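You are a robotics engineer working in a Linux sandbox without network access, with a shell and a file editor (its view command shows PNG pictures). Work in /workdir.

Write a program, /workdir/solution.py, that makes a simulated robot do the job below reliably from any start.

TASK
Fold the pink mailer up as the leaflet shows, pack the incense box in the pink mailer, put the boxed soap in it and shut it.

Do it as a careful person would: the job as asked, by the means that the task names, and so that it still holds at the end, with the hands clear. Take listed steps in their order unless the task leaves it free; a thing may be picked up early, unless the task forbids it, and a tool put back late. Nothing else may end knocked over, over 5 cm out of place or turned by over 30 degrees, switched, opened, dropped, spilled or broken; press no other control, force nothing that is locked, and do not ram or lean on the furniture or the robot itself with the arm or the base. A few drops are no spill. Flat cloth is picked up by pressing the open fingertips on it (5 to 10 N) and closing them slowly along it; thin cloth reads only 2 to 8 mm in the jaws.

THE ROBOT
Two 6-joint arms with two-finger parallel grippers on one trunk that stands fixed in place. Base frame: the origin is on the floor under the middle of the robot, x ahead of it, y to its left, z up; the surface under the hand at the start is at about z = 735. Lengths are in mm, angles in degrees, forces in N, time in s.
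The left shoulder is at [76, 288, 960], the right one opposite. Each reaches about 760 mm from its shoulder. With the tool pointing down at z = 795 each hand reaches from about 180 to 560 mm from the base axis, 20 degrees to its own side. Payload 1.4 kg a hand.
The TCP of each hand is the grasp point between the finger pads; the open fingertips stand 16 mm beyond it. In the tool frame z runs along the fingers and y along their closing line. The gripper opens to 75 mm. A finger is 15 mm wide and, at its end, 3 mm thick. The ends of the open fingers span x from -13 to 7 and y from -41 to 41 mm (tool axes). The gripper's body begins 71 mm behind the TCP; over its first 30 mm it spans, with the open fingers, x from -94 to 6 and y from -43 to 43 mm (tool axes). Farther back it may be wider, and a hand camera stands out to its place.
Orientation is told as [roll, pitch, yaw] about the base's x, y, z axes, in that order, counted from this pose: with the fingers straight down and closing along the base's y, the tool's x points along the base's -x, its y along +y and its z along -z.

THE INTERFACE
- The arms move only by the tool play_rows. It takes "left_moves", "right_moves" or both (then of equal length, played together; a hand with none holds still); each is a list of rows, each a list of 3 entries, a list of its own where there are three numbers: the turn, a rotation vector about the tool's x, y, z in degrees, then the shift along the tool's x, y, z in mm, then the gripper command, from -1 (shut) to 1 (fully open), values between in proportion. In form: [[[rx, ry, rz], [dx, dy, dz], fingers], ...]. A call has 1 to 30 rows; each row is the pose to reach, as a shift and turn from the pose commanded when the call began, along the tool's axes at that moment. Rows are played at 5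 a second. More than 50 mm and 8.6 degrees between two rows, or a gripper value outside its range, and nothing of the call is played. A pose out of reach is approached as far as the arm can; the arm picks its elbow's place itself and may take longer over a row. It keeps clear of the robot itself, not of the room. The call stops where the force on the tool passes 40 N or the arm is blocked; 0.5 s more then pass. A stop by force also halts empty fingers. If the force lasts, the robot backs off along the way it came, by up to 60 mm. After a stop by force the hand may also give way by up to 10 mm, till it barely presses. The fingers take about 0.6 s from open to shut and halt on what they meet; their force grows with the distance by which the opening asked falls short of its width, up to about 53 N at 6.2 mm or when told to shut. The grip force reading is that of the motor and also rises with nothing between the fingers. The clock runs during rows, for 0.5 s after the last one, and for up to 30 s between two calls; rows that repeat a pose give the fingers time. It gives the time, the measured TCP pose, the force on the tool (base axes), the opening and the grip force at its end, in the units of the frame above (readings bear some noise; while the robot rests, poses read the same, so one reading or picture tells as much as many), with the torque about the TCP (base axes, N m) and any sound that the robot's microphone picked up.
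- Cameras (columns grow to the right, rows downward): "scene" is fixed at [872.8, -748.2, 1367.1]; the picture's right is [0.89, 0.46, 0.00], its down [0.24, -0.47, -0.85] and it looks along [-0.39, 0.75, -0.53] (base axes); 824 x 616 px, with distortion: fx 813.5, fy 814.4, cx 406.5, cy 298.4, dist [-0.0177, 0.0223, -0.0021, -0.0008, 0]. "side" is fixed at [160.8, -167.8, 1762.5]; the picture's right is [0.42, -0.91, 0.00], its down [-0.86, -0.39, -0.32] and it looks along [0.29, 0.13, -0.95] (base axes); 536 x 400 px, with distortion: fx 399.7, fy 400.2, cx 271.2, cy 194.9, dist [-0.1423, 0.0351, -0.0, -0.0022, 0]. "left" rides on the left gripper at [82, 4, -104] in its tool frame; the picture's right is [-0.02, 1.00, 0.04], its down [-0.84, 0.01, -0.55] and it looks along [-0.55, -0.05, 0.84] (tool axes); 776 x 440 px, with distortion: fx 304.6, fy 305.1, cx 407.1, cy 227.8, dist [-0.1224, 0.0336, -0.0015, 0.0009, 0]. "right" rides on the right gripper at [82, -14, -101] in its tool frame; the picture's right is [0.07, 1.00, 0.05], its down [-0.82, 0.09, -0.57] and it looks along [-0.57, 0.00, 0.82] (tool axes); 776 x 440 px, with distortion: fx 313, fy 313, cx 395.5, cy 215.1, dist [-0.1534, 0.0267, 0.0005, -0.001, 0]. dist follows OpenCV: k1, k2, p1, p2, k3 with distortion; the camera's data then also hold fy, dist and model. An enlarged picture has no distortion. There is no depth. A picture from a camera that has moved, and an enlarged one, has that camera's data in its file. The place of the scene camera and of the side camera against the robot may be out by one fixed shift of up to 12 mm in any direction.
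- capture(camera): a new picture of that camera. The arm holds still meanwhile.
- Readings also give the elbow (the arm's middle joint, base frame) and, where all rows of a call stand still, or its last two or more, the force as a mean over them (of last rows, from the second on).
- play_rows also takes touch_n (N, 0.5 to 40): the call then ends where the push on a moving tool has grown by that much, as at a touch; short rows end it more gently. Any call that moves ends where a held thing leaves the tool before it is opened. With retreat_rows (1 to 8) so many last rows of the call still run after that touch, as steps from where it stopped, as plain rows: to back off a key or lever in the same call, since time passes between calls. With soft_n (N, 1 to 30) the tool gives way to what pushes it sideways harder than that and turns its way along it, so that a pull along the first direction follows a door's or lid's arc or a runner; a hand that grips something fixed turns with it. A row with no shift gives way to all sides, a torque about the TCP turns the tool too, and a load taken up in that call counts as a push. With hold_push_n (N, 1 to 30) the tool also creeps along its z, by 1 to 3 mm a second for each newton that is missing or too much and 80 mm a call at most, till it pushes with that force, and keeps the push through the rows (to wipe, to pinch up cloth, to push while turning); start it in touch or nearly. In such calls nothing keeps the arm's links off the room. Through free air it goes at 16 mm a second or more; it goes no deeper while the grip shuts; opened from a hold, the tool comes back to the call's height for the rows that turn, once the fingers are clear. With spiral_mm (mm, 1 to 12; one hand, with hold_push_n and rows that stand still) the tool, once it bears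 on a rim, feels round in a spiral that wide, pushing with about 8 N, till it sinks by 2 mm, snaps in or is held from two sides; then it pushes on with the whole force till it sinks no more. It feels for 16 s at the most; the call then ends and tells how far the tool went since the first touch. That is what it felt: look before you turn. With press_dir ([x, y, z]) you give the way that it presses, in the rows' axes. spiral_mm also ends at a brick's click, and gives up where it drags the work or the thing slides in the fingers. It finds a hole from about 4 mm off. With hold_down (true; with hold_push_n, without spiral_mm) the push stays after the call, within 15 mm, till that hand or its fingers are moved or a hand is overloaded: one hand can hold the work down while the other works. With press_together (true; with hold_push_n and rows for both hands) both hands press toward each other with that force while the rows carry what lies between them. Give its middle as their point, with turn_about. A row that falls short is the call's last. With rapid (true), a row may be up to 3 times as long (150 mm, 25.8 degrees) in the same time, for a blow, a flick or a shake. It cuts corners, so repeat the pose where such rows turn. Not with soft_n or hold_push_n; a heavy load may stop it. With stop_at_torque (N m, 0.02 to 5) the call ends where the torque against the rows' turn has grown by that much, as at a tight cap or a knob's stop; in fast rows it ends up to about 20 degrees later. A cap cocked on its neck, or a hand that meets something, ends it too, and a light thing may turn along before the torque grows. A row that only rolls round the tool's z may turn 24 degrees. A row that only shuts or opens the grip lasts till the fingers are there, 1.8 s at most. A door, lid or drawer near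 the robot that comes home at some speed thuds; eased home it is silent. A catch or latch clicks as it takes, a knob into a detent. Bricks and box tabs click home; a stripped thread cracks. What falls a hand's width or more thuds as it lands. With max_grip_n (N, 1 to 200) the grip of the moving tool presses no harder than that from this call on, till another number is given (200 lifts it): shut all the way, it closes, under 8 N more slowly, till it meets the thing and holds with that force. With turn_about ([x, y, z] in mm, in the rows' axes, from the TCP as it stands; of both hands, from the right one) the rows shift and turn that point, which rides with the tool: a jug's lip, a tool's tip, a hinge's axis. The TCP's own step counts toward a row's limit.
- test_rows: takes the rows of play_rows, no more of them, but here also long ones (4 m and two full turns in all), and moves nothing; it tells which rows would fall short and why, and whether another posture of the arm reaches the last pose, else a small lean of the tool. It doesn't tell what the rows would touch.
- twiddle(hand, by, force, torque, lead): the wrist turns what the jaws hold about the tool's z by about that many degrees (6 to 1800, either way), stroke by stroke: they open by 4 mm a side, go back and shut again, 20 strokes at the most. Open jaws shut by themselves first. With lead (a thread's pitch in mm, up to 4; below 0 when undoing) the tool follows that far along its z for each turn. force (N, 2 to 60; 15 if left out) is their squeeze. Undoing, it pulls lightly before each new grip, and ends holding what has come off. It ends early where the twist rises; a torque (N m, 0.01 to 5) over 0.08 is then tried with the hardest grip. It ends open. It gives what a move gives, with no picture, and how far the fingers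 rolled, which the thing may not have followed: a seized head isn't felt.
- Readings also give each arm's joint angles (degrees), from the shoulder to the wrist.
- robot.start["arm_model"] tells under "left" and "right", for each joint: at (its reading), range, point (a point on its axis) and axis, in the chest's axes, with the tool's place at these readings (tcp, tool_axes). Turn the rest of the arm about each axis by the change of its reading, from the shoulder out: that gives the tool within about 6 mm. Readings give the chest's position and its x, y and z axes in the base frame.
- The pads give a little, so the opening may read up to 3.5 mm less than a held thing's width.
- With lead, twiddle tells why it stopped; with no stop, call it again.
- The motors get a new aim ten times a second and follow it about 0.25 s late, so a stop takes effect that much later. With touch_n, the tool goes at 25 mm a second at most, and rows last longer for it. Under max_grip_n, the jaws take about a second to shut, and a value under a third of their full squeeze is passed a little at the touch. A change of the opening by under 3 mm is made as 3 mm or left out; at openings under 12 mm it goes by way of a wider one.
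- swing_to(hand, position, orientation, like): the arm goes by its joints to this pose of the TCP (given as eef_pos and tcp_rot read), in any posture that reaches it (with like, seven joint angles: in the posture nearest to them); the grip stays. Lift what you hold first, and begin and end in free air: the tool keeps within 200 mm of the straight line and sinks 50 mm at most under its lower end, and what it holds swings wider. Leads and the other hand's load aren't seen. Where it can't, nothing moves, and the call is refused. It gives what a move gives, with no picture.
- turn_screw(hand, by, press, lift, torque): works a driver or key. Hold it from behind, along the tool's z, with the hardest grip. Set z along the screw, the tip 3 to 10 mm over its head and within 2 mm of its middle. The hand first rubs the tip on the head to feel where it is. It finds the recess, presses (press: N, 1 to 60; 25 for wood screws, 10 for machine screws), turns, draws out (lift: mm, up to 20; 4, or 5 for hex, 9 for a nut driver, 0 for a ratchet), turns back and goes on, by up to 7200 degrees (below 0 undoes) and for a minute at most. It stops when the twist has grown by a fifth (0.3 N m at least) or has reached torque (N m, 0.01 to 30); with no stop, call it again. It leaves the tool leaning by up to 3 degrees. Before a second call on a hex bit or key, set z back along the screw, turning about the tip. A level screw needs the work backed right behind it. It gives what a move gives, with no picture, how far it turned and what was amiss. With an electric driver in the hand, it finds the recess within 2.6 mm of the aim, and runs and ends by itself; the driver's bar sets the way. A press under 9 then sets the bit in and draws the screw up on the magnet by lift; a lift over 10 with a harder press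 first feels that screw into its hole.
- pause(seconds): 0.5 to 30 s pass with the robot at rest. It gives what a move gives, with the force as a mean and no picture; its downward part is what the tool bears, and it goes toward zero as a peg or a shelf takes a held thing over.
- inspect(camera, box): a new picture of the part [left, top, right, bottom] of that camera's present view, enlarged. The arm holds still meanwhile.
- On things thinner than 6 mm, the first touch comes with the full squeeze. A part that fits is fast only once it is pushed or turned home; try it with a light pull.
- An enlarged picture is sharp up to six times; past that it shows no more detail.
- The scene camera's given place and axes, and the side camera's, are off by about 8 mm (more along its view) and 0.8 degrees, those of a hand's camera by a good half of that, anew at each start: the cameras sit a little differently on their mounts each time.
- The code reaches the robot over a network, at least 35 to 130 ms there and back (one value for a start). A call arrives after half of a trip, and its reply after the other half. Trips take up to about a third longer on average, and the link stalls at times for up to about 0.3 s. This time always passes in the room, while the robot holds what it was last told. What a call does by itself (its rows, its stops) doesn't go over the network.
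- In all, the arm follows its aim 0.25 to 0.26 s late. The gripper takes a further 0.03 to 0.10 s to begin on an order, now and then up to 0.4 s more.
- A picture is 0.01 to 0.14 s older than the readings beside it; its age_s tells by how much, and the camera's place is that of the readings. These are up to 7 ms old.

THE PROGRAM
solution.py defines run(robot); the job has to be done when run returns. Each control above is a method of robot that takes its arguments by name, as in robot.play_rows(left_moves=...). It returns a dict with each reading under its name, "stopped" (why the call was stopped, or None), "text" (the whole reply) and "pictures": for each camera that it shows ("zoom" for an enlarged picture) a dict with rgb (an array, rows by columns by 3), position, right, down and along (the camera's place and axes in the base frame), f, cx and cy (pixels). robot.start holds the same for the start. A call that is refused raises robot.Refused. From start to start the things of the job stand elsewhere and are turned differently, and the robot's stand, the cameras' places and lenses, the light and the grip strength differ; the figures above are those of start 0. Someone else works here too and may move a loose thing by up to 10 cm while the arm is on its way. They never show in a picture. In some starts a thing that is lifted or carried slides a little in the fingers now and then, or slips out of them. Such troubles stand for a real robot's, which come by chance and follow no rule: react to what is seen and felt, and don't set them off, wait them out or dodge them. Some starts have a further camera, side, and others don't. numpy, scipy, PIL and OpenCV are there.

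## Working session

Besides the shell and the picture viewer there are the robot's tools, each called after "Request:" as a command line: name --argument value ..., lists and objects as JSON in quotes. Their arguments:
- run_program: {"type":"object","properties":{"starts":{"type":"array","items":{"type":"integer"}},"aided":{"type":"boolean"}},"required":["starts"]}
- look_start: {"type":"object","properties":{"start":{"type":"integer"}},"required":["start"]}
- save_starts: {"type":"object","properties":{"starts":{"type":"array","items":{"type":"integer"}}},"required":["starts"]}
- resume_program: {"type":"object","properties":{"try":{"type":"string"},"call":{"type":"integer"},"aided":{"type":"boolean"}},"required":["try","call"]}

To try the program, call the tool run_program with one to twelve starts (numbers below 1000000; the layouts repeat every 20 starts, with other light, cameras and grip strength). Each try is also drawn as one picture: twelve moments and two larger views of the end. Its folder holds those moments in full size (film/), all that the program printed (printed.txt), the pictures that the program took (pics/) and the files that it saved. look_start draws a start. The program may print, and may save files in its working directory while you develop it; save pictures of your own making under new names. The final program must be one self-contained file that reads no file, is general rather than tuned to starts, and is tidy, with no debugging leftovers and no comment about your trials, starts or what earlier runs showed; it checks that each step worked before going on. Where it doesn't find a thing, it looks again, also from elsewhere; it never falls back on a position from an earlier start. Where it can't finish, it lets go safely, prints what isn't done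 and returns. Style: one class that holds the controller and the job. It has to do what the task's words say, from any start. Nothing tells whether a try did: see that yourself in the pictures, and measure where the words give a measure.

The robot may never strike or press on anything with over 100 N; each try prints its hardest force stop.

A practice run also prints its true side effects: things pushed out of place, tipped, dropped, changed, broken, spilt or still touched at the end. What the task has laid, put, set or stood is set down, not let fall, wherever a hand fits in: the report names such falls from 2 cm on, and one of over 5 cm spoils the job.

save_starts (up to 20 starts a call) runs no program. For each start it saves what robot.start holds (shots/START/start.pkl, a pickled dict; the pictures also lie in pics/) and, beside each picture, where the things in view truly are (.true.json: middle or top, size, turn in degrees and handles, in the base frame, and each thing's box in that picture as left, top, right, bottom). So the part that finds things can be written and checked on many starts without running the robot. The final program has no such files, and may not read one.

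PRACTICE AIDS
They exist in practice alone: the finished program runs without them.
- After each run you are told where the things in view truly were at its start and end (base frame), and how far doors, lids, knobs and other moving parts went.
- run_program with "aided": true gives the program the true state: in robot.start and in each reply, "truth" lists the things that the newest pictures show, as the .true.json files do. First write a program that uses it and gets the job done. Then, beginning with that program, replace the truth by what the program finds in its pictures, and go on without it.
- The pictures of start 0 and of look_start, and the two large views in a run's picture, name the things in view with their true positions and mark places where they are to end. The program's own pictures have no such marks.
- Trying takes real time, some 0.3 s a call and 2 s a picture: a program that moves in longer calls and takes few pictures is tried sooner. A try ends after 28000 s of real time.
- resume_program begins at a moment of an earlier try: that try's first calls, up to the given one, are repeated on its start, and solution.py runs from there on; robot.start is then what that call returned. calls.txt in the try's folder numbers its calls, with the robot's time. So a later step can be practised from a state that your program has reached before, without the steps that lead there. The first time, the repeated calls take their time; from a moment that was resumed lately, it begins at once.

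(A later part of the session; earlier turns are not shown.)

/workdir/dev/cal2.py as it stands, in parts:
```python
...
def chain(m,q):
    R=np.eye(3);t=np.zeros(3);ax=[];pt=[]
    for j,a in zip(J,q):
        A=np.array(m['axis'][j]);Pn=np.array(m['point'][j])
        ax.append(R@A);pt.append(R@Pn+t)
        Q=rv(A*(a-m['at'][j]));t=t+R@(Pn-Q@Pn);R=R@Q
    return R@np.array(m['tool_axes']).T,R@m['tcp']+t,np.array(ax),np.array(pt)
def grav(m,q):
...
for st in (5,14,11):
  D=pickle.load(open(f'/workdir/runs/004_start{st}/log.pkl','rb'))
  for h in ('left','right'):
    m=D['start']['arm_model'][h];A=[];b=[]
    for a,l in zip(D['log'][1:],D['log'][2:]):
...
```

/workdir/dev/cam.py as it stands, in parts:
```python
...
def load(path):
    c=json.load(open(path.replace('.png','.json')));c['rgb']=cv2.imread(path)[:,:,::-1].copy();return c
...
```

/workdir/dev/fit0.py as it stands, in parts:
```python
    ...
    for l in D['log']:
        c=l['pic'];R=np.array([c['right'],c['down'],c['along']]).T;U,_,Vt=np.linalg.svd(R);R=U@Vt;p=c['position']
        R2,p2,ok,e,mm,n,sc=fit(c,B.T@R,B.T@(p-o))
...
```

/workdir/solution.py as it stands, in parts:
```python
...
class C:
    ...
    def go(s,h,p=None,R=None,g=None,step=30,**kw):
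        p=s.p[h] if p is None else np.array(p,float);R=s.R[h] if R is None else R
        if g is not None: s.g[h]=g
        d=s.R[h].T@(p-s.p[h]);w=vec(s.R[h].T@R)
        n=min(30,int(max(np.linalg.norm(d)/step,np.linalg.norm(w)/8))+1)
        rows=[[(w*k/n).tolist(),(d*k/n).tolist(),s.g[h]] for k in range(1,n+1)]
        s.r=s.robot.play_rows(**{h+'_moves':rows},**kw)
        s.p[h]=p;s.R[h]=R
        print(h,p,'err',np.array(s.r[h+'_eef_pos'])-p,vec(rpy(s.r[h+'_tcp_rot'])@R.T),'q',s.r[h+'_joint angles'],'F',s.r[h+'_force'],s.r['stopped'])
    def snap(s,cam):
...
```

View /tmp/a.jpg

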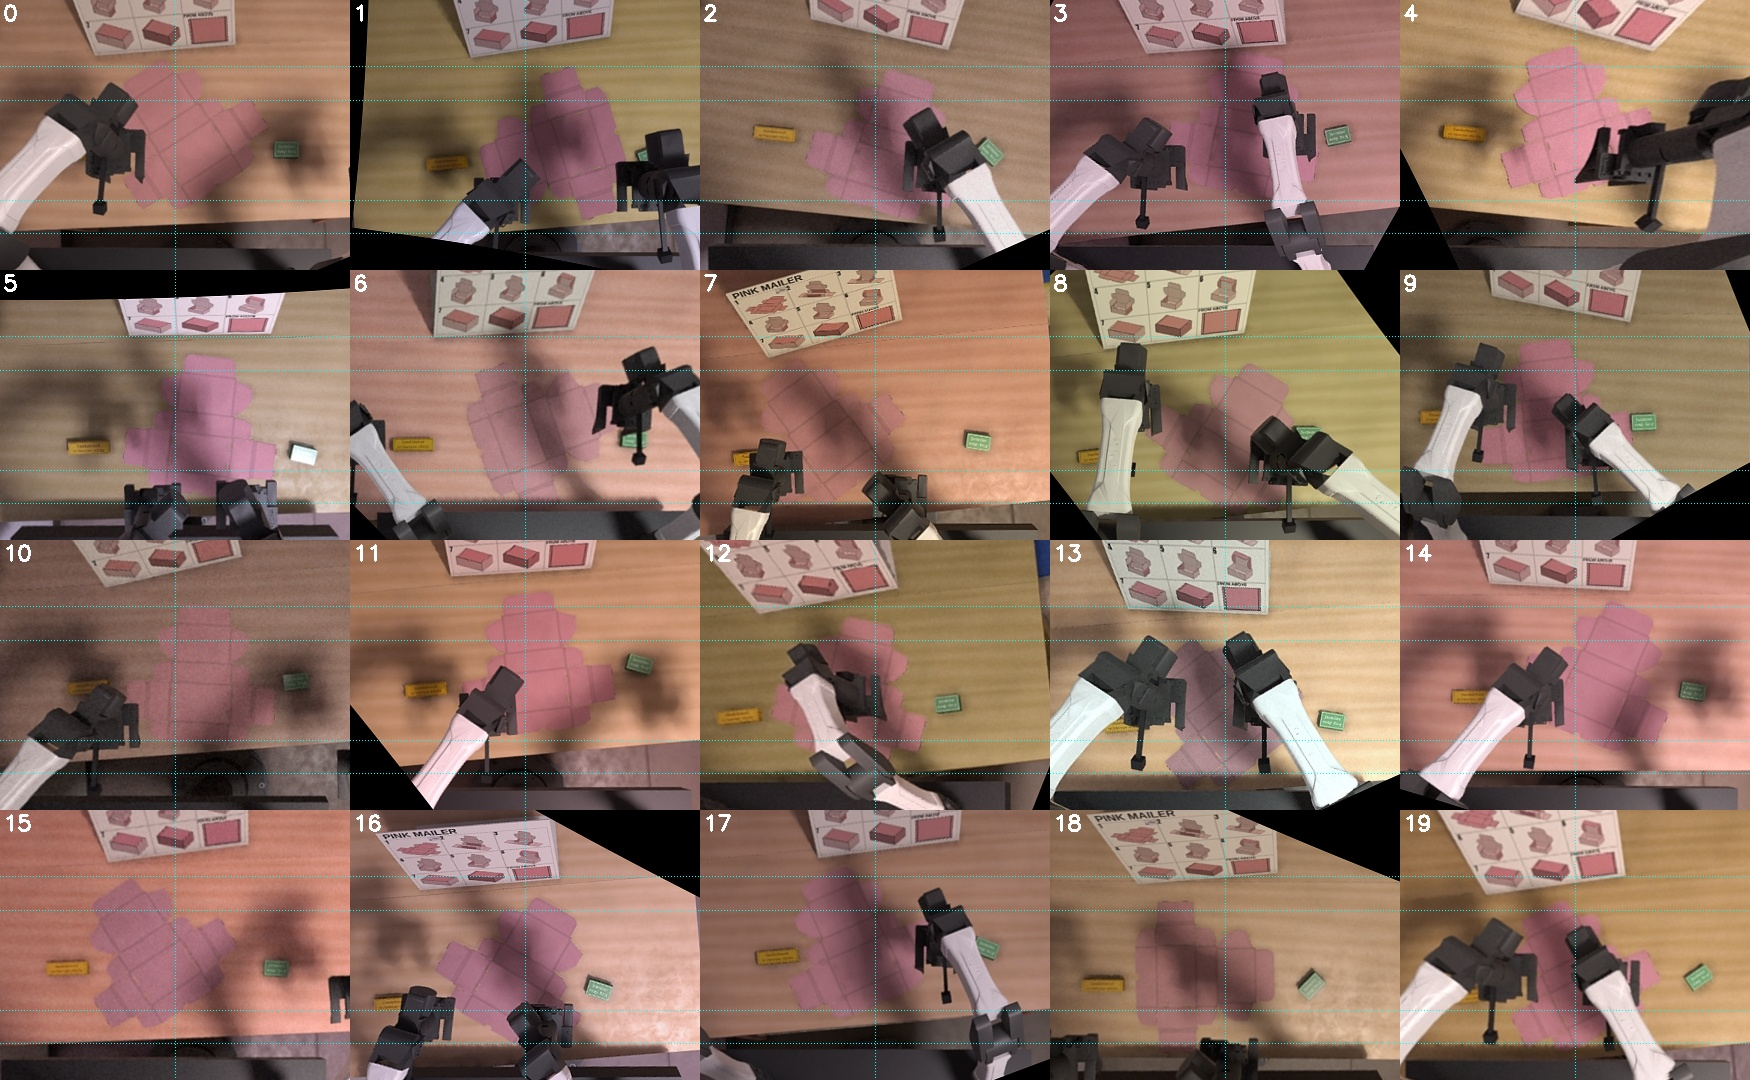

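```bash
cd /workdir
cat > dev/p1_geom.py <<'E'
"""Folds the pink mailer, packs the incense box and the soap, and shuts the lid.

Lengths are in mm, angles in degrees. The table frame is the base frame, levelled, with z = 0
on the table top. The mailer's frame has its origin under the middle of its floor, u to its
right and v towards the lid. A hand's pose is a 4 x 4 matrix at the ends of its fingers.
"""
from types import SimpleNamespace

import cv2
import numpy as np
from scipy.ndimage import gaussian_filter1d
from scipy.spatial.transform import Rotation

HANDS = ("left", "right")
SIDE = {"left": -1, "right": 1}
OTHER = {"left": "right", "right": "left"}


# ---------------------------------------------------------------- rigid motions

def turn(vector):
    """The rotation matrix of a rotation vector."""
    return cv2.Rodrigues(np.radians(np.asarray(vector, float)))[0]


def turn_vector(matrix):
    return Rotation.from_matrix(matrix[:3, :3]).as_rotvec(degrees=True)


def frame(position=(0, 0, 0), axes=np.eye(3)):
    pose = np.eye(4)
    pose[:3, :3], pose[:3, 3] = axes, position
    return pose


def about(point, vector):
    """The motion that turns by a rotation vector about a point."""
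    axes = turn(vector)
    return frame(point - axes @ point, axes)


def on_table(x, y, yaw):
    return frame((x, y, 0), turn((0, 0, yaw)))


def heading(pose):
    return np.degrees(np.arctan2(pose[1, 0], pose[0, 0]))


def inverse(pose):
    return frame(-pose[:3, 3] @ pose[:3, :3], pose[:3, :3].T)


def carry(pose, points):
    return np.asarray(points, float) @ pose[:3, :3].T + pose[:3, 3]


def difference(goal, pose):
    """The shift and the turn that lead from pose to goal."""
    return np.r_[goal[:3, 3] - pose[:3, 3], turn_vector(goal[:3, :3] @ pose[:3, :3].T)]


def nudged(pose, step):
    return frame(pose[:3, 3] + step[:3], turn(step[3:]) @ pose[:3, :3])


def sin(angle):
    return np.sin(np.radians(angle))


def cos(angle):
    return np.cos(np.radians(angle))


def wrapped(angle, period=360):
    return (angle + period / 2) % period - period / 2


def solve(residuals, start, spread, scale, rounds=3, centre=None):
    """Robust Gauss-Newton fit, with a prior of the given spread round centre."""
    x = np.array(start, float)
    centre = x.copy() if centre is None else centre
    prior = np.asarray(spread, float) ** -2.0
    for _ in range(rounds):
        r = residuals(x)
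        slope = np.array([(residuals(x + 0.01 * e) - r) / 0.01 for e in np.eye(len(x))]).T
        step = np.zeros(len(x))
        for width in (4, 2, 1, 1):
            weighted = slope.T / (1 + ((r + slope @ step) / (scale * width)) ** 2)
            step = -np.linalg.solve(weighted @ slope + np.diag(prior),
                                    weighted @ r + prior * (x - centre))
        x += step
    return x


# ---------------------------------------------------------------- the arms

JOINTS = [0, 1, 3, 4, 5, 6]
DOWN = np.diag([-1.0, 1.0, -1.0])
FINGER_END = frame((0, 0, 16))
OPENING = 75.0
FRICTION_LAG = np.array([0.19, 0.35, 0.25, 0.25, 0.25, 0.23])
STIFFNESS = np.radians([80.0, 80.0, 80.0, 10.0, 10.0, 10.0])
GIVE = np.array([0.1, 0.08, 0.05, 0.3, 0.3, 0.3])


def chain(model, angles):
    """The TCP's pose in the chest's frame, with each joint's axis and a point on it."""
    axes, shift = np.eye(3), np.zeros(3)
    directions, points = np.empty((6, 3)), np.empty((6, 3))
    for j in range(6):
        directions[j], points[j] = axes @ model.axis[j], axes @ model.point[j] + shift
        axes = axes @ turn(model.axis[j] * (angles[j] - model.at[j]))
        shift = points[j] - axes @ model.point[j]
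    return frame(shift, axes) @ model.tool, directions, points


def jacobian(point, directions, points):
    """Shift of a point and turn of the tool for each degree of each joint."""
    return np.r_[np.radians(np.cross(directions, point - points)).T, directions.T]


def weight_torques(tool, directions, points):
    """A rough figure of the torque (N m) that the arm's own weight puts on each joint."""
    centres = np.array([points[0], (points[1] + points[2]) / 2, (points[2] + points[3]) / 2,
                        points[4], points[5], carry(tool, (-44, 0, -90))])
    weights = 9.81e-3 * np.array([0, 1.3, 1.0, 0.45, 0.35, 0.7])[:, None]
    moment = (np.cumsum((weights * centres)[::-1], 0) - np.cumsum(weights[::-1], 0) * points[::-1])[::-1]
    return directions[:, 1] * moment[:, 0] - directions[:, 0] * moment[:, 1]


# ---------------------------------------------------------------- the mailer

CARD = 1.6
BLANK_EDGES = [
    [(12, -121.7), (90, -121.7)],
    [(92, -120), (120, -118), (145.3, -104.3), (145.3, -66)],
    [(147, -60.7), (156, -60.7)],
    [(158, -56.8), (224.5, -53.5), (224.5, -43)],
    [(224.5, -19), (224.5, 19)],
    [(224.5, 43), (224.5, 53.5), (158, 56.8)],
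    [(156, 60.7), (147, 60.7)],
    [(145.3, 66), (145.3, 104.3), (120, 118), (92, 120)],
    [(90, 125.6), (100, 130), (113, 140.7), (126, 156), (136.1, 173), (136.1, 211), (83, 229.8)],
    [(77.6, 238), (77.6, 271), (75, 281), (67, 290), (56, 292.7), (0, 292.7)],
]
SLOT_EDGES = [[(84.9, v), (84.9, v + 24.5), (89.3, v + 24.5), (89.3, v), (84.9, v)] for v in (-43.5, 19)]


def edge_points(lines, gap=3.0):
    """Points along the right half's edges and their mirror images, with outward normals."""
    points, normals = [], []
    for line in lines:
        for a, b in zip(np.array(line[:-1], float), np.array(line[1:], float)):
            length = np.linalg.norm(b - a)
            count = max(1, int(length / gap))
            for t in (np.arange(count) + 0.5) / count:
                points.append([*(a + t * (b - a)), CARD])
                normals.append([(b[1] - a[1]) / length, (a[0] - b[0]) / length, 0])
    flip = np.array([-1, 1, 1])
    return np.r_[points, points * flip], np.r_[normals, normals * flip]


E
cat > dev/p2_vision.py <<'E'
# ---------------------------------------------------------------- pictures

def told_pose(picture):
    """The camera's pose in the base frame, as the picture tells it."""
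    u, _, v = np.linalg.svd(np.array([picture["right"], picture["down"], picture["along"]]).T)
    return frame(picture["position"], u @ v)


def project(picture, camera, points):
    """Pixels of points; what is behind or far beside the camera lands outside the picture."""
    local = (np.asarray(points, float) - camera[:3, 3]) @ camera[:3, :3]
    depth = np.maximum(local[..., 2], 1e-3)
    x, y = local[..., 0] / depth, local[..., 1] / depth
    k1, k2, p1, p2, k3 = picture.get("dist", np.zeros(5))
    r = np.minimum(x * x + y * y, 4.0)
    x, y = np.clip(x, -9, 9), np.clip(y, -9, 9)
    k = 1 + r * (k1 + r * (k2 + r * k3))
    x, y = x * k + 2 * p1 * x * y + p2 * (r + 2 * x * x), y * k + p1 * (r + 2 * y * y) + 2 * p2 * x * y
    return np.stack([picture["f"] * x + picture["cx"], picture.get("fy", picture["f"]) * y + picture["cy"]], -1)


def in_view(picture, pixels, margin=3):
    height, width = picture["rgb"].shape[:2]
    return np.all((pixels > margin) & (pixels < [width - 1 - margin, height - 1 - margin]), -1)


def sample(image, pixels):
    """Image values on a two-dimensional array of pixels."""
    return cv2.remap(image, pixels.astype(np.float32), None, cv2.INTER_LINEAR, borderMode=cv2.BORDER_REPLICATE)


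def smoothed(picture, blur=0.6):
    return cv2.GaussianBlur(picture["rgb"].astype(np.float32), (0, 0), blur)


PINK = np.array([0.35, -1.0, 0.65], np.float32)


def plan_view(picture, camera, height, cell):
    """The picture laid on a level plane: its colours, where it is seen, and the plane's points."""
    x, y = np.meshgrid(np.arange(80, 860, cell), np.arange(-620, 620, cell), indexing="ij")
    points = np.stack([x, y, np.full(x.shape, height)], -1)
    pixels = project(picture, camera, points)
    return sample(smoothed(picture, 0.8), pixels), in_view(picture, pixels), points


def search_blank(picture, camera, cell=4.0):
    """The best place of the flat blank's outline in a picture: a score and a pose."""
    colours, seen, points = plan_view(picture, camera, CARD, cell)
    pink = cv2.GaussianBlur(np.log(colours + 12) @ PINK, (0, 0), 1.0)
    slope = np.stack(np.gradient(pink), -1)
    slope *= seen[..., None] / (np.linalg.norm(slope, axis=-1, keepdims=True) + 0.012)
    spectrum = np.fft.rfft2(cv2.GaussianBlur(slope, (0, 0), 1.0), axes=(0, 1))
    outline, normals = edge_points(BLANK_EDGES)
    best = (-1.0, None)
    for yaw in range(-180, 180, 3):
        axes = turn((0, 0, yaw))
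        cells = np.round(outline @ axes.T / cell).astype(int)
        stencil = np.zeros_like(slope)
        np.add.at(stencil, (cells[:, 0], cells[:, 1]), -(normals @ axes.T)[:, :2] / len(outline))
        match = np.fft.irfft2((spectrum * np.fft.rfft2(stencil, axes=(0, 1)).conj()).sum(-1), pink.shape)
        if match.max() > best[0]:
            x, y, _ = points.reshape(-1, 3)[match.argmax()]
            best = (match.max(), on_table(x, y, yaw))
    return best


def across_edges(picture, camera, points, normals, tangents):
    """Pixels of edge points and the outward direction across each edge in the picture."""
    pixels = project(picture, camera, points)
    across = (project(picture, camera, points + tangents) - pixels)[:, ::-1] * [1, -1]
    across /= np.linalg.norm(across, axis=1, keepdims=True) + 1e-9
    outward = np.sum(across * (project(picture, camera, points + normals) - pixels), 1)
    return pixels, across * np.sign(outward)[:, None]


def peaks(strength, steps):
    """For each row, the place and height of its highest inner peak (height 0 if it has none)."""
    k = np.argmax(strength[:, 4:-4], 1) + 4
    before, top, after = (strength[np.arange(len(k)), k + d] for d in (-1, 0, 1))
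    place = steps[k] + 0.5 * np.clip(0.5 * (before - after) / (before - 2 * top + after - 1e-9), -1, 1)
    return place, top * ((top >= before) & (top >= after))


def fit_flat_blank(picture, camera, reaches=(40, 40, 25, 15, 8, 5, 3, 3)):
    """Refines a camera's pose in the flat blank's frame; also counts the edge points that agree."""
    colours = smoothed(picture)
    pink, light = colours @ PINK, colours.sum(2)
    for reach in reaches:
        points, normals = edge_points(BLANK_EDGES + (SLOT_EDGES if reach < 5 else []))
        pixels, across = across_edges(picture, camera, points, normals, np.cross((0, 0, 1), normals))
        steps = np.arange(-reach - 2, reach + 2.1, 0.5)
        profile = sample(pink, pixels[:, None] + across[:, None] * steps[:, None])
        place, height = peaks(-2 * gaussian_filter1d(profile, 1.5, axis=1, order=1), steps)
        found = pixels + across * place[:, None]
        inside, outside = sample(light, np.array([found - 2 * across, found + 6 * across]))
        good = in_view(picture, pixels) & (height > 0.007 * inside) & (outside > 0.65 * inside)
        if good.sum() < 40:
            return camera, 0

        def misses(step):
            return np.sum((project(picture, nudged(camera, step), points[good]) - found[good]) * across[good], 1)

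        step = solve(misses, np.zeros(6), [20, 20, 20, 5, 5, 5], reach / 6, rounds=2)
        agreeing = int(np.sum(np.abs(misses(step)) < 0.7))
        camera = nudged(camera, step)
    return camera, agreeing


E
cat > /tmp/t.py <<'E'
exec(open('/workdir/dev/p1_geom.py').read()+open('/workdir/dev/p2_vision.py').read())
import pickle,json,glob,time
crops=[]
for s in range(20):
    T={}
    for f in glob.glob(f'/workdir/shots/{s}/pics/*.true.json'):
        for t in json.load(open(f))['things']: T[t['name']]=t
    m=T['pink mailer'];st=pickle.load(open(f'/workdir/shots/{s}/start.pkl','rb'));o=[]
    for c,p in st['pictures'].items():
        cam=frame((0,0,-735))@told_pose(p);sc,B=search_blank(p,cam)
        c2,n=fit_flat_blank(p,inverse(B)@cam,(25,15,8,5,3,3) if c in HANDS else (8,5,3,3))
        o.append('%s %.2f %3.0f %4.0f n%3d'%(c[:2],sc,np.linalg.norm(B[:2,3]-m['centre'][:2]),wrapped(heading(B)-m['yaw']),n))
        if c in HANDS and s<8:
            tool=frame(st[c+'_eef_pos'],Rotation.from_euler('xyz',st[c+'_tcp_rot'],degrees=True).as_matrix()@DOWN)
            for y in(-39,39):
                u=project(p,told_pose(p),carry(tool,(7,y,16)))
                cr=cv2.resize(cv2.getRectSubPix(p['rgb'],(50,50),tuple(map(float,u))),(200,200),interpolation=cv2.INTER_CUBIC);cv2.circle(cr,(100,100),2,(0,255,0),-1);crops.append(cr)
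    print(s,' | '.join(o))
cv2.imwrite('/tmp/a.jpg',np.vstack([np.hstack(crops[i*8:i*8+8]) for i in range(4)])[:,:,::-1])
E
time python3 /tmp/t.py
```

```text
0 sc 0.67  24    0 n511 | ri 0.44  55   -3 n343 | le 0.51  21    0 n439 | si 0.63   6    0 n383
1 sc 0.72  28   -2 n544 | ri 0.67  21   -2 n452 | le 0.66   3    1 n421 | si 0.68   6    1 n410
2 sc 0.75  13   -1 n520 | ri 0.65  10    2 n487 | le 0.25  62    2 n342 | si 0.61  15   -1 n368
3 sc 0.45  80    1 n414 | ri 0.43  29   -2 n452 | le 0.47  15    1 n480 | si 0.46   9    1 n330
4 sc 0.75  20    0 n505 | ri 0.64  21    0 n477 | le 0.41   8    6 n455 | si 0.65  12    0 n412
5 sc 0.77  18    1 n525 | ri 0.64  13    1 n505 | le 0.62  19   -2 n494 | si 0.69   5    1 n391
6 sc 0.46  13   -2 n302 | ri 0.39  23    4 n227 | le 0.22  34   -2 n342 | si 0.52  11    1 n366
7 sc 0.57  13    0 n470 | ri 0.27  23    3 n410 | le 0.45  16   -3 n301 | si 0.51  20    0 n355
8 sc 0.78   9   -1 n474 | ri 0.53  23    2 n414 | le 0.34  14   -1 n276 | si 0.63  13    2 n361
9 sc 0.70  38   -1 n522 | ri 0.31  31   -1 n451 | le 0.47  16    2 n377 | si 0.66   9   -1 n371
10 sc 0.62  14    0 n503 | ri 0.39   9    0 n295 | le 0.48  20    0 n469 | si 0.62  18    0 n419
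11 sc 0.76  32   -1 n526 | ri 0.62  24   -4 n425 | le 0.59  25   -4 n462 | si 0.67   4   -1 n430
12 sc 0.79  14    1 n541 | ri 0.67   9   -2 n483 | le 0.43  25   -2 n289 | si 0.60  12    1 n337
13 sc 0.70  21    1 n501 | ri 0.55   6    4 n454 | le 0.55   8    4 n399 | si 0.38  10    1 n244
14 sc 0.59  22   -1 n517 | ri 0.46  25   -1 n373 | le 0.54  18   -1 n469 | si 0.56  11   -1 n418
15 sc 0.46  17    0 n385 | ri 0.48  57    3 n473 | le 0.47  10    0 n323 | si 0.66  16    0 n465
16 sc 0.55  20    0 n416 | ri 0.51  21    3 n417 | le 0.27  36    3 n475 | si 0.64  13    0 n402
17 sc 0.71  31    0 n532 | ri 0.21  19    3 n295 | le 0.27  35    0 n308 | si 0.65  21    0 n448
18 sc 0.55  23    2 n427 | ri 0.48  36    2 n437 | le 0.45  19    2 n486 | si 0.69   9   -1 n467
19 sc 0.75  15    1 n489 | ri 0.43  11    1 n440 | le 0.59   2   -2 n412 | si 0.66   5    1 n306
real	0m32.134s
user	0m31.701s
sys	0m0.345s
```

View /tmp/a.jpg

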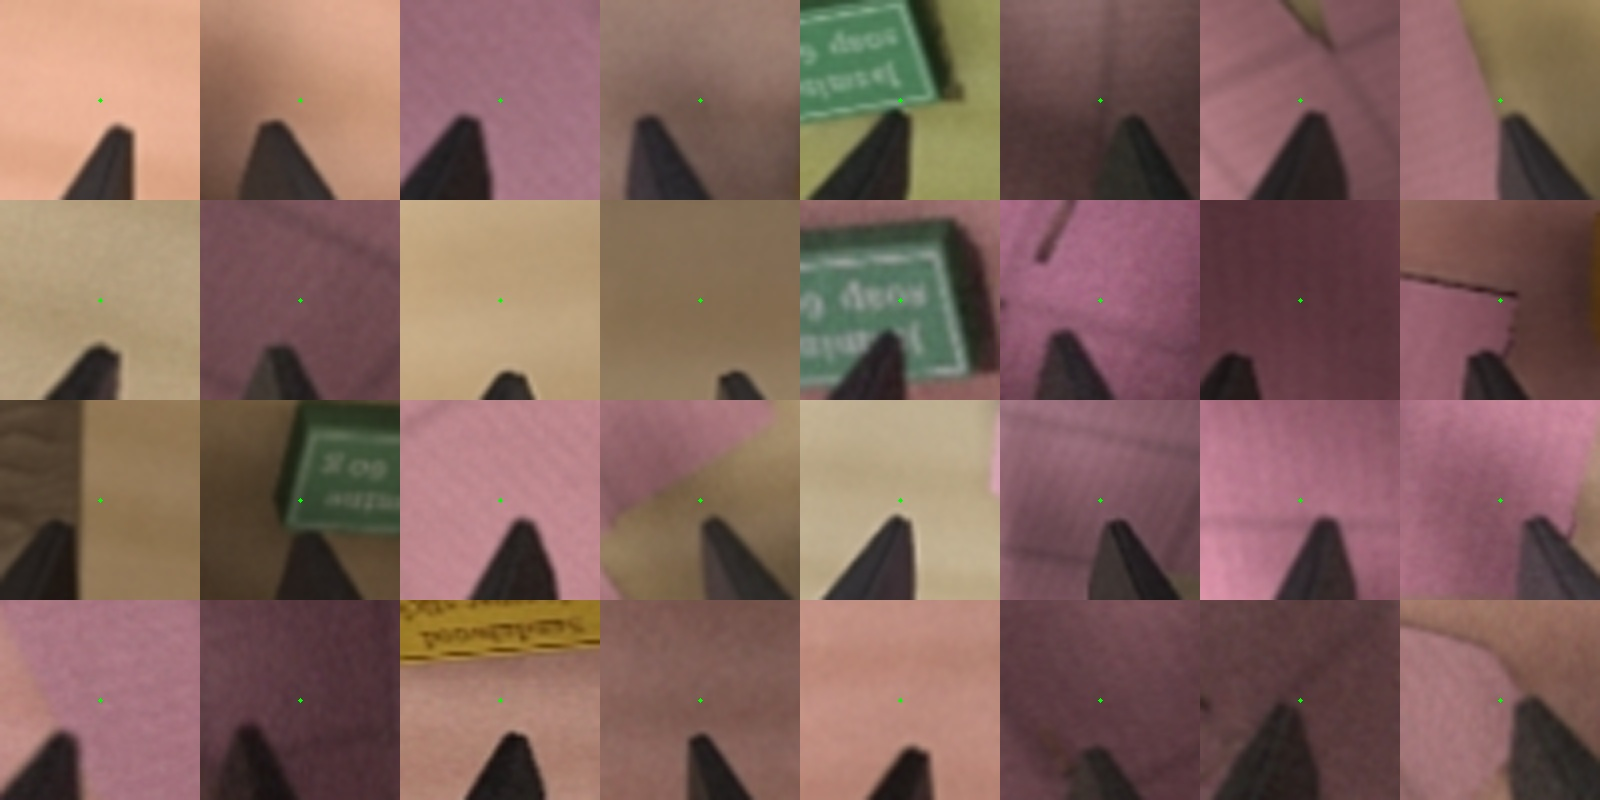

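```bash
cd /workdir; cat >> dev/p2_vision.py <<'E'
APEXES = np.array([[3.0, -38.8, 15.0], [3.0, 38.8, 15.0]])


def find_apex(light, guess):
    """The pixel of a dark fingertip's end near a guess, or None."""
    zoom, half = 4, 32
    patch = cv2.resize(cv2.getRectSubPix(light, (2 * half, 2 * half), tuple(map(float, guess))),
                       None, fx=zoom, fy=zoom, interpolation=cv2.INTER_CUBIC)
    dark, level = np.percentile(patch[-8 * zoom:], 6), np.percentile(patch, 60)
    for _ in range(2):
        _, labels = cv2.connectedComponents((patch < (dark + level) / 2).astype(np.uint8))
        foot = labels[-1][labels[-1] > 0]
        if not len(foot):
            return None
        rows, columns = np.nonzero(labels == np.bincount(foot).argmax())
        top, middle = rows.min(), columns[rows < rows.min() + 3 * zoom].mean()
        if top < 4 * zoom:
            return None
        level = patch[top - 3 * zoom, int(middle)]
    return guess + np.array([middle + 0.5, top]) / zoom - half


E
cat > dev/p3_ctrl.py <<'E'
# ---------------------------------------------------------------- the job

def hand_pose(position, yaw=0.0, lean=(0.0, 0.0)):
    """Fingers down at a position, the gripper's nose towards yaw, its body leaning by (x, y)."""
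    return frame(position, turn((-lean[1], lean[0], 0)) @ turn((0, 0, yaw)) @ DOWN)


def stop(pose, opening=None, push=(0, 0, 0)):
    """A point of a hand's way: its pose, its opening and the force that it is to press with."""
    return SimpleNamespace(pose=pose, opening=opening, push=np.array(push, float))


class Packer:
    """Controls the two arms and does the job."""

    def __init__(self, robot):
        self.robot = robot
        self.reading = robot.start
        self.chest = frame(robot.start["chest position"])
        self.levelling = np.array([0.0, -0.75, 0.0])
        self.arms = {hand: self.new_arm(hand) for hand in HANDS}
        self.fixed = {name: frame((0, 0, -735)) @ told_pose(picture)
                      for name, picture in robot.start["pictures"].items() if name not in HANDS}
        self.lenses = dict(robot.start["pictures"])
        self.mailer = None
        for hand in HANDS:
            self.adopt_reading(hand)

    # ------------------------------------------------------------ where the arms are

    def new_arm(self, hand):
        told = self.reading["arm_model"][hand]
        model = SimpleNamespace(tool=frame(told["tcp"], Rotation.from_matrix(np.transpose(told["tool_axes"])).as_matrix()),
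                                **{key: np.array(told[key], float)[JOINTS] for key in ("at", "range", "point", "axis")})
        camera = inverse(self.read_tcp(hand) @ FINGER_END) @ told_pose(self.reading["pictures"][hand])
        return SimpleNamespace(model=model, camera=camera, offsets=np.zeros(6), give=GIVE, trim=np.zeros(6),
                               way=np.zeros(6), opening=OPENING, push=np.zeros(3))

    def read_tcp(self, hand):
        axes = Rotation.from_euler("xyz", self.reading[hand + "_tcp_rot"], degrees=True).as_matrix()
        return frame(self.reading[hand + "_eef_pos"], axes @ DOWN)

    def read_angles(self, hand):
        """The joints' angles, sharpened by the finer position reading, less the first joint's play."""
        arm = self.arms[hand]
        angles = np.array(self.reading[hand + "_joint angles"])[JOINTS]
        tool, directions, points = chain(arm.model, angles)
        miss = difference(inverse(self.chest) @ self.read_tcp(hand), tool)[:3]
        angles += np.linalg.lstsq(jacobian(tool[:3, 3], directions, points)[:3], miss, rcond=None)[0]
        angles[0] -= 0.13 * arm.way[0]
        return angles

    def true_chain(self, hand, angles):
        """The hand's true pose in the table frame at these angles, and its Jacobian."""
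        arm = self.arms[hand]
        sag = arm.give * weight_torques(*chain(arm.model, angles))
        tool, directions, points = chain(arm.model, angles + arm.offsets + sag)
        level = (frame((0, 0, self.levelling[2] - 735)) @ about(np.array([400, 0, 735]), [*self.levelling[:2], 0])
                 @ self.chest)
        pose = level @ tool @ FINGER_END
        return pose, jacobian(pose[:3, 3], directions @ level[:3, :3].T, carry(level, points))

    def where(self, hand):
        return self.true_chain(hand, self.read_angles(hand))[0]

    def angles_for(self, hand, pose, angles):
        """Joint angles for a pose; at a joint's end the hand's turn gives way before its place."""
        low, high = self.arms[hand].model.range.T + [[2, 2, 16, 3, 3, 2], [-2, -2, -2, -3, -3, -2]]
        weights = np.array([1, 1, 1, 0.4, 0.4, 0.4])
        angles = np.clip(angles, low, high)
        for _ in range(25):
            reached, slope = self.true_chain(hand, angles)
            miss, free = difference(pose, reached) * weights, np.ones(6)
            for _ in range(3):
                usable = slope * weights[:, None] * free
                step = np.linalg.solve(usable.T @ usable + 1e-3 * np.eye(6), usable.T @ miss)
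                free[((angles <= low) & (step < 0)) | ((angles >= high) & (step > 0))] = 0
            angles = np.clip(angles + step / max(1, np.abs(step).max() / 10), low, high)
            if np.abs(step).max() < 0.05:
                break
        return angles, slope

    def adopt_reading(self, hand):
        """Takes the hand's present pose for its command, as the robot does after a stop."""
        arm = self.arms[hand]
        arm.command, arm.angles, arm.goal = self.read_tcp(hand), self.read_angles(hand), self.where(hand)
        arm.push = np.zeros(3)

    # ------------------------------------------------------------ moving

    def command_for(self, hand, point):
        """The TCP command that brings the soft, sticky arm to a point of its way."""
        arm = self.arms[hand]
        angles, slope = self.angles_for(hand, point.pose, arm.angles)
        arm.way = np.clip(arm.way + (angles - arm.angles) / 0.1, -1, 1)
        arm.angles, arm.goal, arm.opening, arm.push = angles, point.pose, point.opening, point.push
        strain = np.degrees(point.push @ slope[:3]) / 1000 / STIFFNESS
        lag = FRICTION_LAG + [0.13, 0, 0, 0, 0, 0]
        arm.aim = np.clip(angles + arm.trim + lag * arm.way + strain, *(arm.model.range.T + [[0.5], [-0.5]]))
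        return self.chest @ chain(arm.model, arm.aim)[0]

    def move(self, speed=30.0, **ways):
        """Takes the hands through their stops together, at most speed mm a row."""
        ways = {hand: way if isinstance(way, list) else [way] for hand, way in ways.items()}
        commands = {hand: [] for hand in ways}
        for k in range(max(map(len, ways.values()))):
            legs = {}
            for hand, way in ways.items():
                arm, end = self.arms[hand], way[min(k, len(way) - 1)]
                legs[hand] = (stop(arm.goal, arm.opening, arm.push), end, difference(end.pose, arm.goal))
            count = 1 + int(max(max(np.linalg.norm(step[:3]) / speed, np.linalg.norm(step[3:]) / min(7, speed),
                                    np.linalg.norm(end.push - begin.push) / 3) for begin, end, step in legs.values()))
            for hand, (begin, end, step) in legs.items():
                opening = begin.opening if end.opening is None else end.opening
                for t in np.arange(1, count + 1) / count:
                    point = stop(nudged(begin.pose, t * step), begin.opening + t * (opening - begin.opening),
                                 begin.push + t * (end.push - begin.push))
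                    commands[hand].append((self.command_for(hand, point), point.opening))
        return self.play(commands)

    def play(self, commands):
        """Plays TCP commands as rows. False if the robot stopped on the way."""
        queue, last = [], {hand: self.arms[hand].command for hand in commands}
        for entries in zip(*commands.values()):
            steps = {hand: difference(pose, last[hand]) for hand, (pose, _) in zip(commands, entries)}
            count = 1 + int(max(max(np.linalg.norm(s[:3]) / 48, np.linalg.norm(s[3:]) / 8) for s in steps.values()))
            for t in np.arange(1, count + 1) / count:
                queue.append({hand: (nudged(last[hand], t * steps[hand]), opening)
                              for hand, (_, opening) in zip(commands, entries)})
            last = {hand: pose for hand, (pose, _) in queue[-1].items()}
        for first in range(0, len(queue), 20):
            rows = {hand + "_moves": [] for hand in commands}
            for hand in commands:
                back = inverse(self.arms[hand].command)
                for entry in queue[first:first + 20]:
                    self.arms[hand].command, opening = entry[hand]
                    step = back @ self.arms[hand].command
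                    rows[hand + "_moves"].append([turn_vector(step).tolist(), step[:3, 3].tolist(),
                                                  float(np.clip(2 * opening / OPENING - 1, -1, 1))])
            self.reading = self.robot.play_rows(**rows)
            if self.reading["stopped"]:
                for hand in commands:
                    self.adopt_reading(hand)
                return False
        return True

    def go(self, hand, way, speed=30.0):
        return self.move(speed, **{hand: way})

    def settle(self, *hands, within=0.6, rounds=4):
        """Trims the commands of hands that are in free air till they stand at their goals."""
        for _ in range(rounds):
            ways = {}
            for hand in hands:
                arm = self.arms[hand]
                if np.linalg.norm(difference(arm.goal, self.where(hand))[:3]) > within:
                    short = np.clip(arm.angles - self.read_angles(hand), -2.5, 2.5)
                    short[np.abs(short) < 0.04] = 0
                    arm.trim = np.clip(arm.trim + 0.9 * short, -4, 4)
                    arm.way = np.where(short, np.sign(short), arm.way)
                    ways[hand] = [stop(arm.goal)] * 2
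            if not ways:
                break
            self.move(**ways)

    def parking(self, hand):
        return hand_pose((300, -SIDE[hand] * 330, 200))

    def anchor(self, hand):
        """Gives the present command anew as an absolute pose, so that it is known exactly."""
        command = self.arms[hand].command
        angles = Rotation.from_matrix(command[:3, :3] @ DOWN).as_euler("xyz", degrees=True)
        self.reading = self.robot.swing_to(hand=hand, position=command[:3, 3].tolist(), orientation=angles.tolist())

    def park(self, *hands):
        self.move(45, **{hand: stop(self.parking(hand)) for hand in hands})

    # ------------------------------------------------------------ calibration on the flat blank

    def capture(self, camera):
        return self.robot.capture(camera=camera)["pictures"][camera]

    def camera_pose(self, camera):
        return self.where(camera) @ self.arms[camera].camera if camera in HANDS else self.fixed[camera]

    def zoom(self, camera, points):
        """An enlarged picture of some points from a fixed camera, and the turn of its view."""
        lens = self.lenses[camera]
        size = np.array(lens["rgb"].shape[1::-1])
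        pixels = project(lens, self.fixed[camera], points)
        half = size * np.clip(np.max(np.ptp(pixels, axis=0) / size), 0.17, 0.98) / 2
        middle = np.clip((pixels.min(0) + pixels.max(0)) / 2, half, size - half)
        box = [int(v) for v in np.r_[middle - half, middle + half]]
        picture = self.robot.inspect(camera=camera, box=box)["pictures"]["zoom"]
        return picture, self.fixed[camera] @ inverse(told_pose(lens)) @ told_pose(picture)

    def find_blank(self):
        """The flat blank's rough place, from every camera that shows it."""
        found = []
        for camera, picture in self.lenses.items():
            pose = self.camera_pose(camera)
            score, place = search_blank(picture, pose)
            found.append((score, place))
        self.mailer = max(found, key=lambda f: f[0])[1]

    def blank_view(self, hand):
        """The hand camera's pose in the blank's frame, with the joint angles and the picture."""
        picture, camera = self.capture(hand), self.camera_pose(hand)
        seen, agreeing = fit_flat_blank(picture, inverse(self.mailer) @ camera)
        if agreeing < 200:
            seen, agreeing = max((seen, agreeing), fit_flat_blank(picture, inverse(search_blank(picture, camera)[1]) @ camera),
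                                 key=lambda fit: fit[1])
        return SimpleNamespace(hand=hand, angles=self.read_angles(hand), camera=seen, good=agreeing > 130, picture=picture,
                               agreeing=agreeing)

    def calibrate(self):
        """Finds the joints' errors, the cameras' places and the table from views of the flat blank."""
        views, apexes = [], {}
        x, y = np.clip(self.mailer[:2, 3], (330, -50), (370, 50))
        for hand in HANDS:
            s = SIDE[hand]
            for dx, out, z, yaw, lean in [(-20, 70, 150, 0, (0, 0)), (20, 120, 70, -40, (-15, 0)),
                                          (-70, 20, 60, -10, (0, 30)), (40, -20, 70, 30, (-25, 20)),
                                          (0, 60, 60, 60, (5, 0)), (30, 150, 80, 100, (0, 25)),
                                          (-60, 90, 60, 50, (-25, 0))]:
                self.go(hand, stop(hand_pose((x + dx, y - s * out, z), s * yaw, (lean[0], -s * lean[1]))), 45)
                self.settle(hand, within=0, rounds=1)
                views.append(self.blank_view(hand))
            self.go(hand, [stop(frame((0, 0, 80)) @ self.arms[hand].goal), stop(self.parking(hand))], 45)
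            light = np.mean([view.picture["rgb"].sum(2) for view in views if view.hand == hand], 0).astype(np.float32)
            guesses = project(self.lenses[hand], FINGER_END @ self.arms[hand].camera, APEXES)
            apexes[hand] = [find_apex(light, guess) for guess in guesses]
        self.note("views", [view.agreeing for view in views], apexes)
        self.fit_arms([view for view in views if view.good], apexes)
        outline = carry(self.mailer, edge_points(BLANK_EDGES, 20)[0] * 1.2)
        for camera, pose in self.fixed.items():
            picture, view = self.zoom(camera, outline)
            seen, agreeing = fit_flat_blank(picture, inverse(search_blank(picture, view)[1]) @ view, (15, 8, 5, 3, 3))
            self.fixed[camera] = self.mailer @ seen @ inverse(view) @ pose
            self.note(camera, agreeing, difference(self.fixed[camera], pose))

    def fit_arms(self, views, apexes):
        cameras = {hand: self.arms[hand].camera for hand in HANDS}

        def misses(x):
            self.levelling, self.mailer = x[:3], on_table(*x[3:6])
            result = []
            for hand, part in zip(HANDS, x[6:].reshape(2, 18)):
                arm = self.arms[hand]
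                arm.offsets, arm.give, arm.camera = part[:6], part[6:12], nudged(cameras[hand], part[12:])
                pixels = project(self.lenses[hand], FINGER_END @ arm.camera, APEXES)
                result += [(pixel - apex) / 0.4 for pixel, apex in zip(pixels, apexes[hand]) if apex is not None]
            for view in views:
                seen = self.mailer @ view.camera @ inverse(self.arms[view.hand].camera)
                result.append(difference(seen, self.true_chain(view.hand, view.angles)[0]) / np.repeat([0.45, 0.12], 3))
            return np.concatenate(result)

        start = np.r_[self.levelling, self.mailer[:2, 3], heading(self.mailer), np.tile(np.r_[[0] * 6, GIVE, [0] * 6], 2)]
        spread = np.r_[0.3, 0.5, 10, 50, 50, 10,
                       np.tile(np.repeat([0.7, 2.0, 0.06, 0.25, 3.5, 0.5], 3), 2)]
        best = solve(misses, start, spread, 30.0, rounds=2)
        best = solve(misses, best, spread, 2.5, rounds=2, centre=start)
        self.note("calibration", np.sqrt(np.mean(misses(best) ** 2)), best.round(2).tolist())

E
cat > dev/p4_job.py <<'E'
E
cat > dev/harness.py <<'E'


import pickle, base64, zlib, time, traceback
np.set_printoptions(precision=1, suppress=True, linewidth=220)
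SHORT = {'front wall':'F','back wall':'B','lid':'lid','tuck flap':'tuck'}
for _s in ('left','right'):
    for _a,_b in (('front ear','fe'),('back ear','be'),('outer wall','o'),('wall top','t'),('inner wall','i'),('lid wing','w')): SHORT[_s+' '+_a]=_s[0].upper()+_b
class Proxy:
    def __init__(s, robot, n=0):
        s._r=robot; s.n=n; s.start=robot.start; s.Refused=robot.Refused; s.truth={}; s.fresh=set(); s.log=open('log.txt','w'); s.eat(robot.start)
    def eat(s,r):
        s.fresh=set()
        for t in r.get('truth',[]) or []: s.truth[t['name']]=t; s.fresh.add(t['name'])
    def __getattr__(s,name):
        f=getattr(s._r,name)
        def call(**kw):
            r=f(**kw); s.n+=1; s.eat(r)
            extra={k:v for k,v in r.items() if k not in('text','t','truth','pictures','taken') and not k.startswith(('left_','right_','chest','left joints allow','right joints allow')) and v is not None}
            if extra and name!='inspect': print('  !',s.n,name,str(extra)[:400],file=s.log,flush=True)
            return r
        return call
class Dev(Packer):
    snaps=True; nsnap=0
    def note(s,*a):
        print(*[round(float(v),2) if isinstance(v,(float,np.floating)) else v for v in a],file=s.robot.log,flush=True)
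    def mark(s,name):
        d={k:v for k,v in s.__dict__.items() if k!='robot'}
        d['lenses']={k:dict(v,rgb=np.zeros_like(v['rgb'])) for k,v in s.lenses.items()}
        d['reading']={k:v for k,v in s.reading.items() if k!='pictures'}
        pickle.dump((s.robot.n,d,s.robot.truth),open(f'ck_{name}.pkl','wb')); s.note('== mark',name,'call',s.robot.n,'t',s.reading['t'])
    def true_mailer(s):
        m=s.robot.truth['pink mailer']; return on_table(m['centre'][0],m['centre'][1],m['yaw'])
    def tell(s,label=''):
        T=s.robot.truth; o=[]
        if 'pink mailer' in T:
            m=T['pink mailer']; o.append('%s y%d t%d'%([int(v) for v in m['centre']],m['yaw'],m['tilt'])+('' if 'pink mailer' in s.robot.fresh else '?'))
            o+=['%s%d%s'%(b+':',T['pink mailer '+a]['now'],'' if 'pink mailer '+a in s.robot.fresh else '?') for a,b in SHORT.items() if 'pink mailer '+a in T and abs(T['pink mailer '+a]['now'])>=1]
        for h in HANDS:
            w=s.where(h)
            if w[2,3]<185 or abs(w[1,3])<300:
                B=inverse(s.mailer); f=lambda v,p=0:','.join('%.*f'%(p,x) for x in v)
                o.append('| %s %s e %s F %s w%.1f'%(h[0].upper(),f(carry(B,w[:3,3]),1),f(B[:3,:3]@(w-s.arms[h].goal)[:3,3],1),f(B[:3,:3]@s.reading[h+'_force']),s.reading[h+'_grip_width']))
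        s.note(label,*o)
    def snap(s,label,cams=('scene',),at=None,r=None):
        if s.snaps:
            pts=np.array([[u,v,z] for u in(-190,190) for v in(-110,170) for z in(0,150)]) if at is None else np.array(at)+r*np.r_[np.eye(3),-np.eye(3)]
            for c in cams:
                if c in HANDS: p=s.capture(c); pose=s.camera_pose(c)
                elif c in s.fixed: p,pose=s.zoom(c,carry(s.mailer,pts))
                else: continue
                s.nsnap+=1; n='s%03d_%s_%s'%(s.nsnap,label.replace(' ','_'),c)
                cv2.imwrite(n+'.png',p['rgb'][:,:,::-1])
                pickle.dump(dict(pic={k:v for k,v in p.items() if k!='rgb'},pose=pose,mailer=s.mailer,hands={h:(s.where(h),s.reading[h+'_grip_width']) for h in HANDS},truth={k:s.robot.truth[k] for k in s.robot.fresh}),open(n+'.pkl','wb'))
        s.tell(label)
def run(robot):
    t0=time.time()
    if STATE:
        n,d,tr=pickle.loads(zlib.decompress(base64.b64decode(STATE)))
        s=Dev.__new__(Dev); s.__dict__.update(d); s.robot=Proxy(robot,n); s.robot.truth={**tr,**s.robot.truth}; s.nsnap=0
    else: s=Dev(Proxy(robot))
    try: experiment(s)
    except Exception: s.note(traceback.format_exc()); print('EXC',traceback.format_exc()[-300:])
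    s.note('real time',int(time.time()-t0),'calls',s.robot.n)
E
cat > dev/build.py <<'E'
import sys,glob,pickle,base64,zlib
d='/workdir/dev/'
src=''.join(open(f).read() for f in sorted(glob.glob(d+'p[0-9]*.py')))+open(d+'harness.py').read()+open(d+sys.argv[1]).read()
st=''
if len(sys.argv)>2:
    f=glob.glob(f'/workdir/runs/{sys.argv[2]}*/ck_{sys.argv[3]}.pkl')[0];b=open(f,'rb').read();st=base64.b64encode(zlib.compress(b)).decode()
    print('resume',f.split('/')[3],'call',pickle.loads(b)[0])
src+=f'\nSTATE={st!r}\n'
compile(src,'solution.py','exec');open('/workdir/solution.py','w').write(src)
E
cat > dev/show.py <<'E'
# show.py [run-prefix] [cols] [width] [filter]: prints log of newest run and tiles its snaps into /tmp/a.jpg
import sys,glob,cv2,numpy as np,os,re
a=sys.argv[1:]+[None]*4
run=sorted(glob.glob('/workdir/runs/'+(a[0] if a[0] and a[0]!='-' else '')+'*'))[-1];cols=int(a[1] or 3);w=int(a[2] or 520);h=w*3//4
print(run)
if not a[3] and os.path.exists(run+'/log.txt'): print(open(run+'/log.txt').read()[-7000:])
ims=[]
for f in sorted(glob.glob(run+'/s[0-9]*.png')):
    if a[3] and not re.search(a[3],os.path.basename(f)): continue
    im=cv2.imread(f)
    if im.shape[1]/im.shape[0]>1.5: m=(im.shape[1]-im.shape[0]*4//3)//2;im=im[:,m:-m]
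    im=cv2.resize(im,(w,h),interpolation=cv2.INTER_AREA);im=(255*np.clip(im/np.percentile(im,99.5),0,1)**.75).astype(np.uint8)
    cv2.putText(im,os.path.basename(f)[1:-4],(4,16),0,.5,(0,255,255),1,cv2.LINE_AA);ims.append(im)
if ims:
    cols=min(cols,len(ims))
    while len(ims)%cols: ims.append(ims[0]*0)
    cv2.imwrite('/tmp/a.jpg',np.vstack([np.hstack(ims[i:i+cols]) for i in range(0,len(ims),cols)]))
E
cat > dev/e.py <<'E'
def experiment(s):
    s.find_blank()
    s.park(*HANDS)
    for h in HANDS: s.anchor(h)
    s.calibrate(); s.mark('cal')
    s.note(s.mailer[:2,3],heading(s.mailer))
    rec=[]
    for h in HANDS:
        sg=SIDE[h]
        for (x,y,yaw,lean) in ((480,-70-sg*230,0,(0,0)),(250,-70-sg*230,0,(0,0)),(250,-70-sg*230,sg*90,(0,0))):
            P=lambda z:hand_pose((x,y,z),yaw,lean)
            s.go(h,[stop(P(70),0),stop(P(8))]); s.tell('arrive'); s.settle(h); s.tell('settled')
            for f in (0,2,5,10):
                s.go(h,stop(P(0),0,(0,0,-f)),4); s.tell('  f%d'%f)
                rec.append((h,f,s.arms[h].aim,dict(s.reading),s.arms[h].model))
            s.go(h,[stop(P(2)),stop(P(70))])
        s.park(h)
    pickle.dump(rec,open('rec.pkl','wb'))
    for yaw,lean,op in ((0,(0,25),75),(90,(0,20),75),(90,(0,20),0)):
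        s.go('left',stop(hand_pose((330,-20,30),-yaw,lean),op)); s.settle('left')
        p=carry(inverse(s.mailer),carry(s.where('left'),(-10,0,-100)))
        s.snap('grip',('scene',),p,170)
        s.snap('tip',('scene',),carry(inverse(s.mailer),carry(s.where('left'),(0,0,-30))),30)
E
python3 dev/build.py e.py
```

```text
(no output)
```

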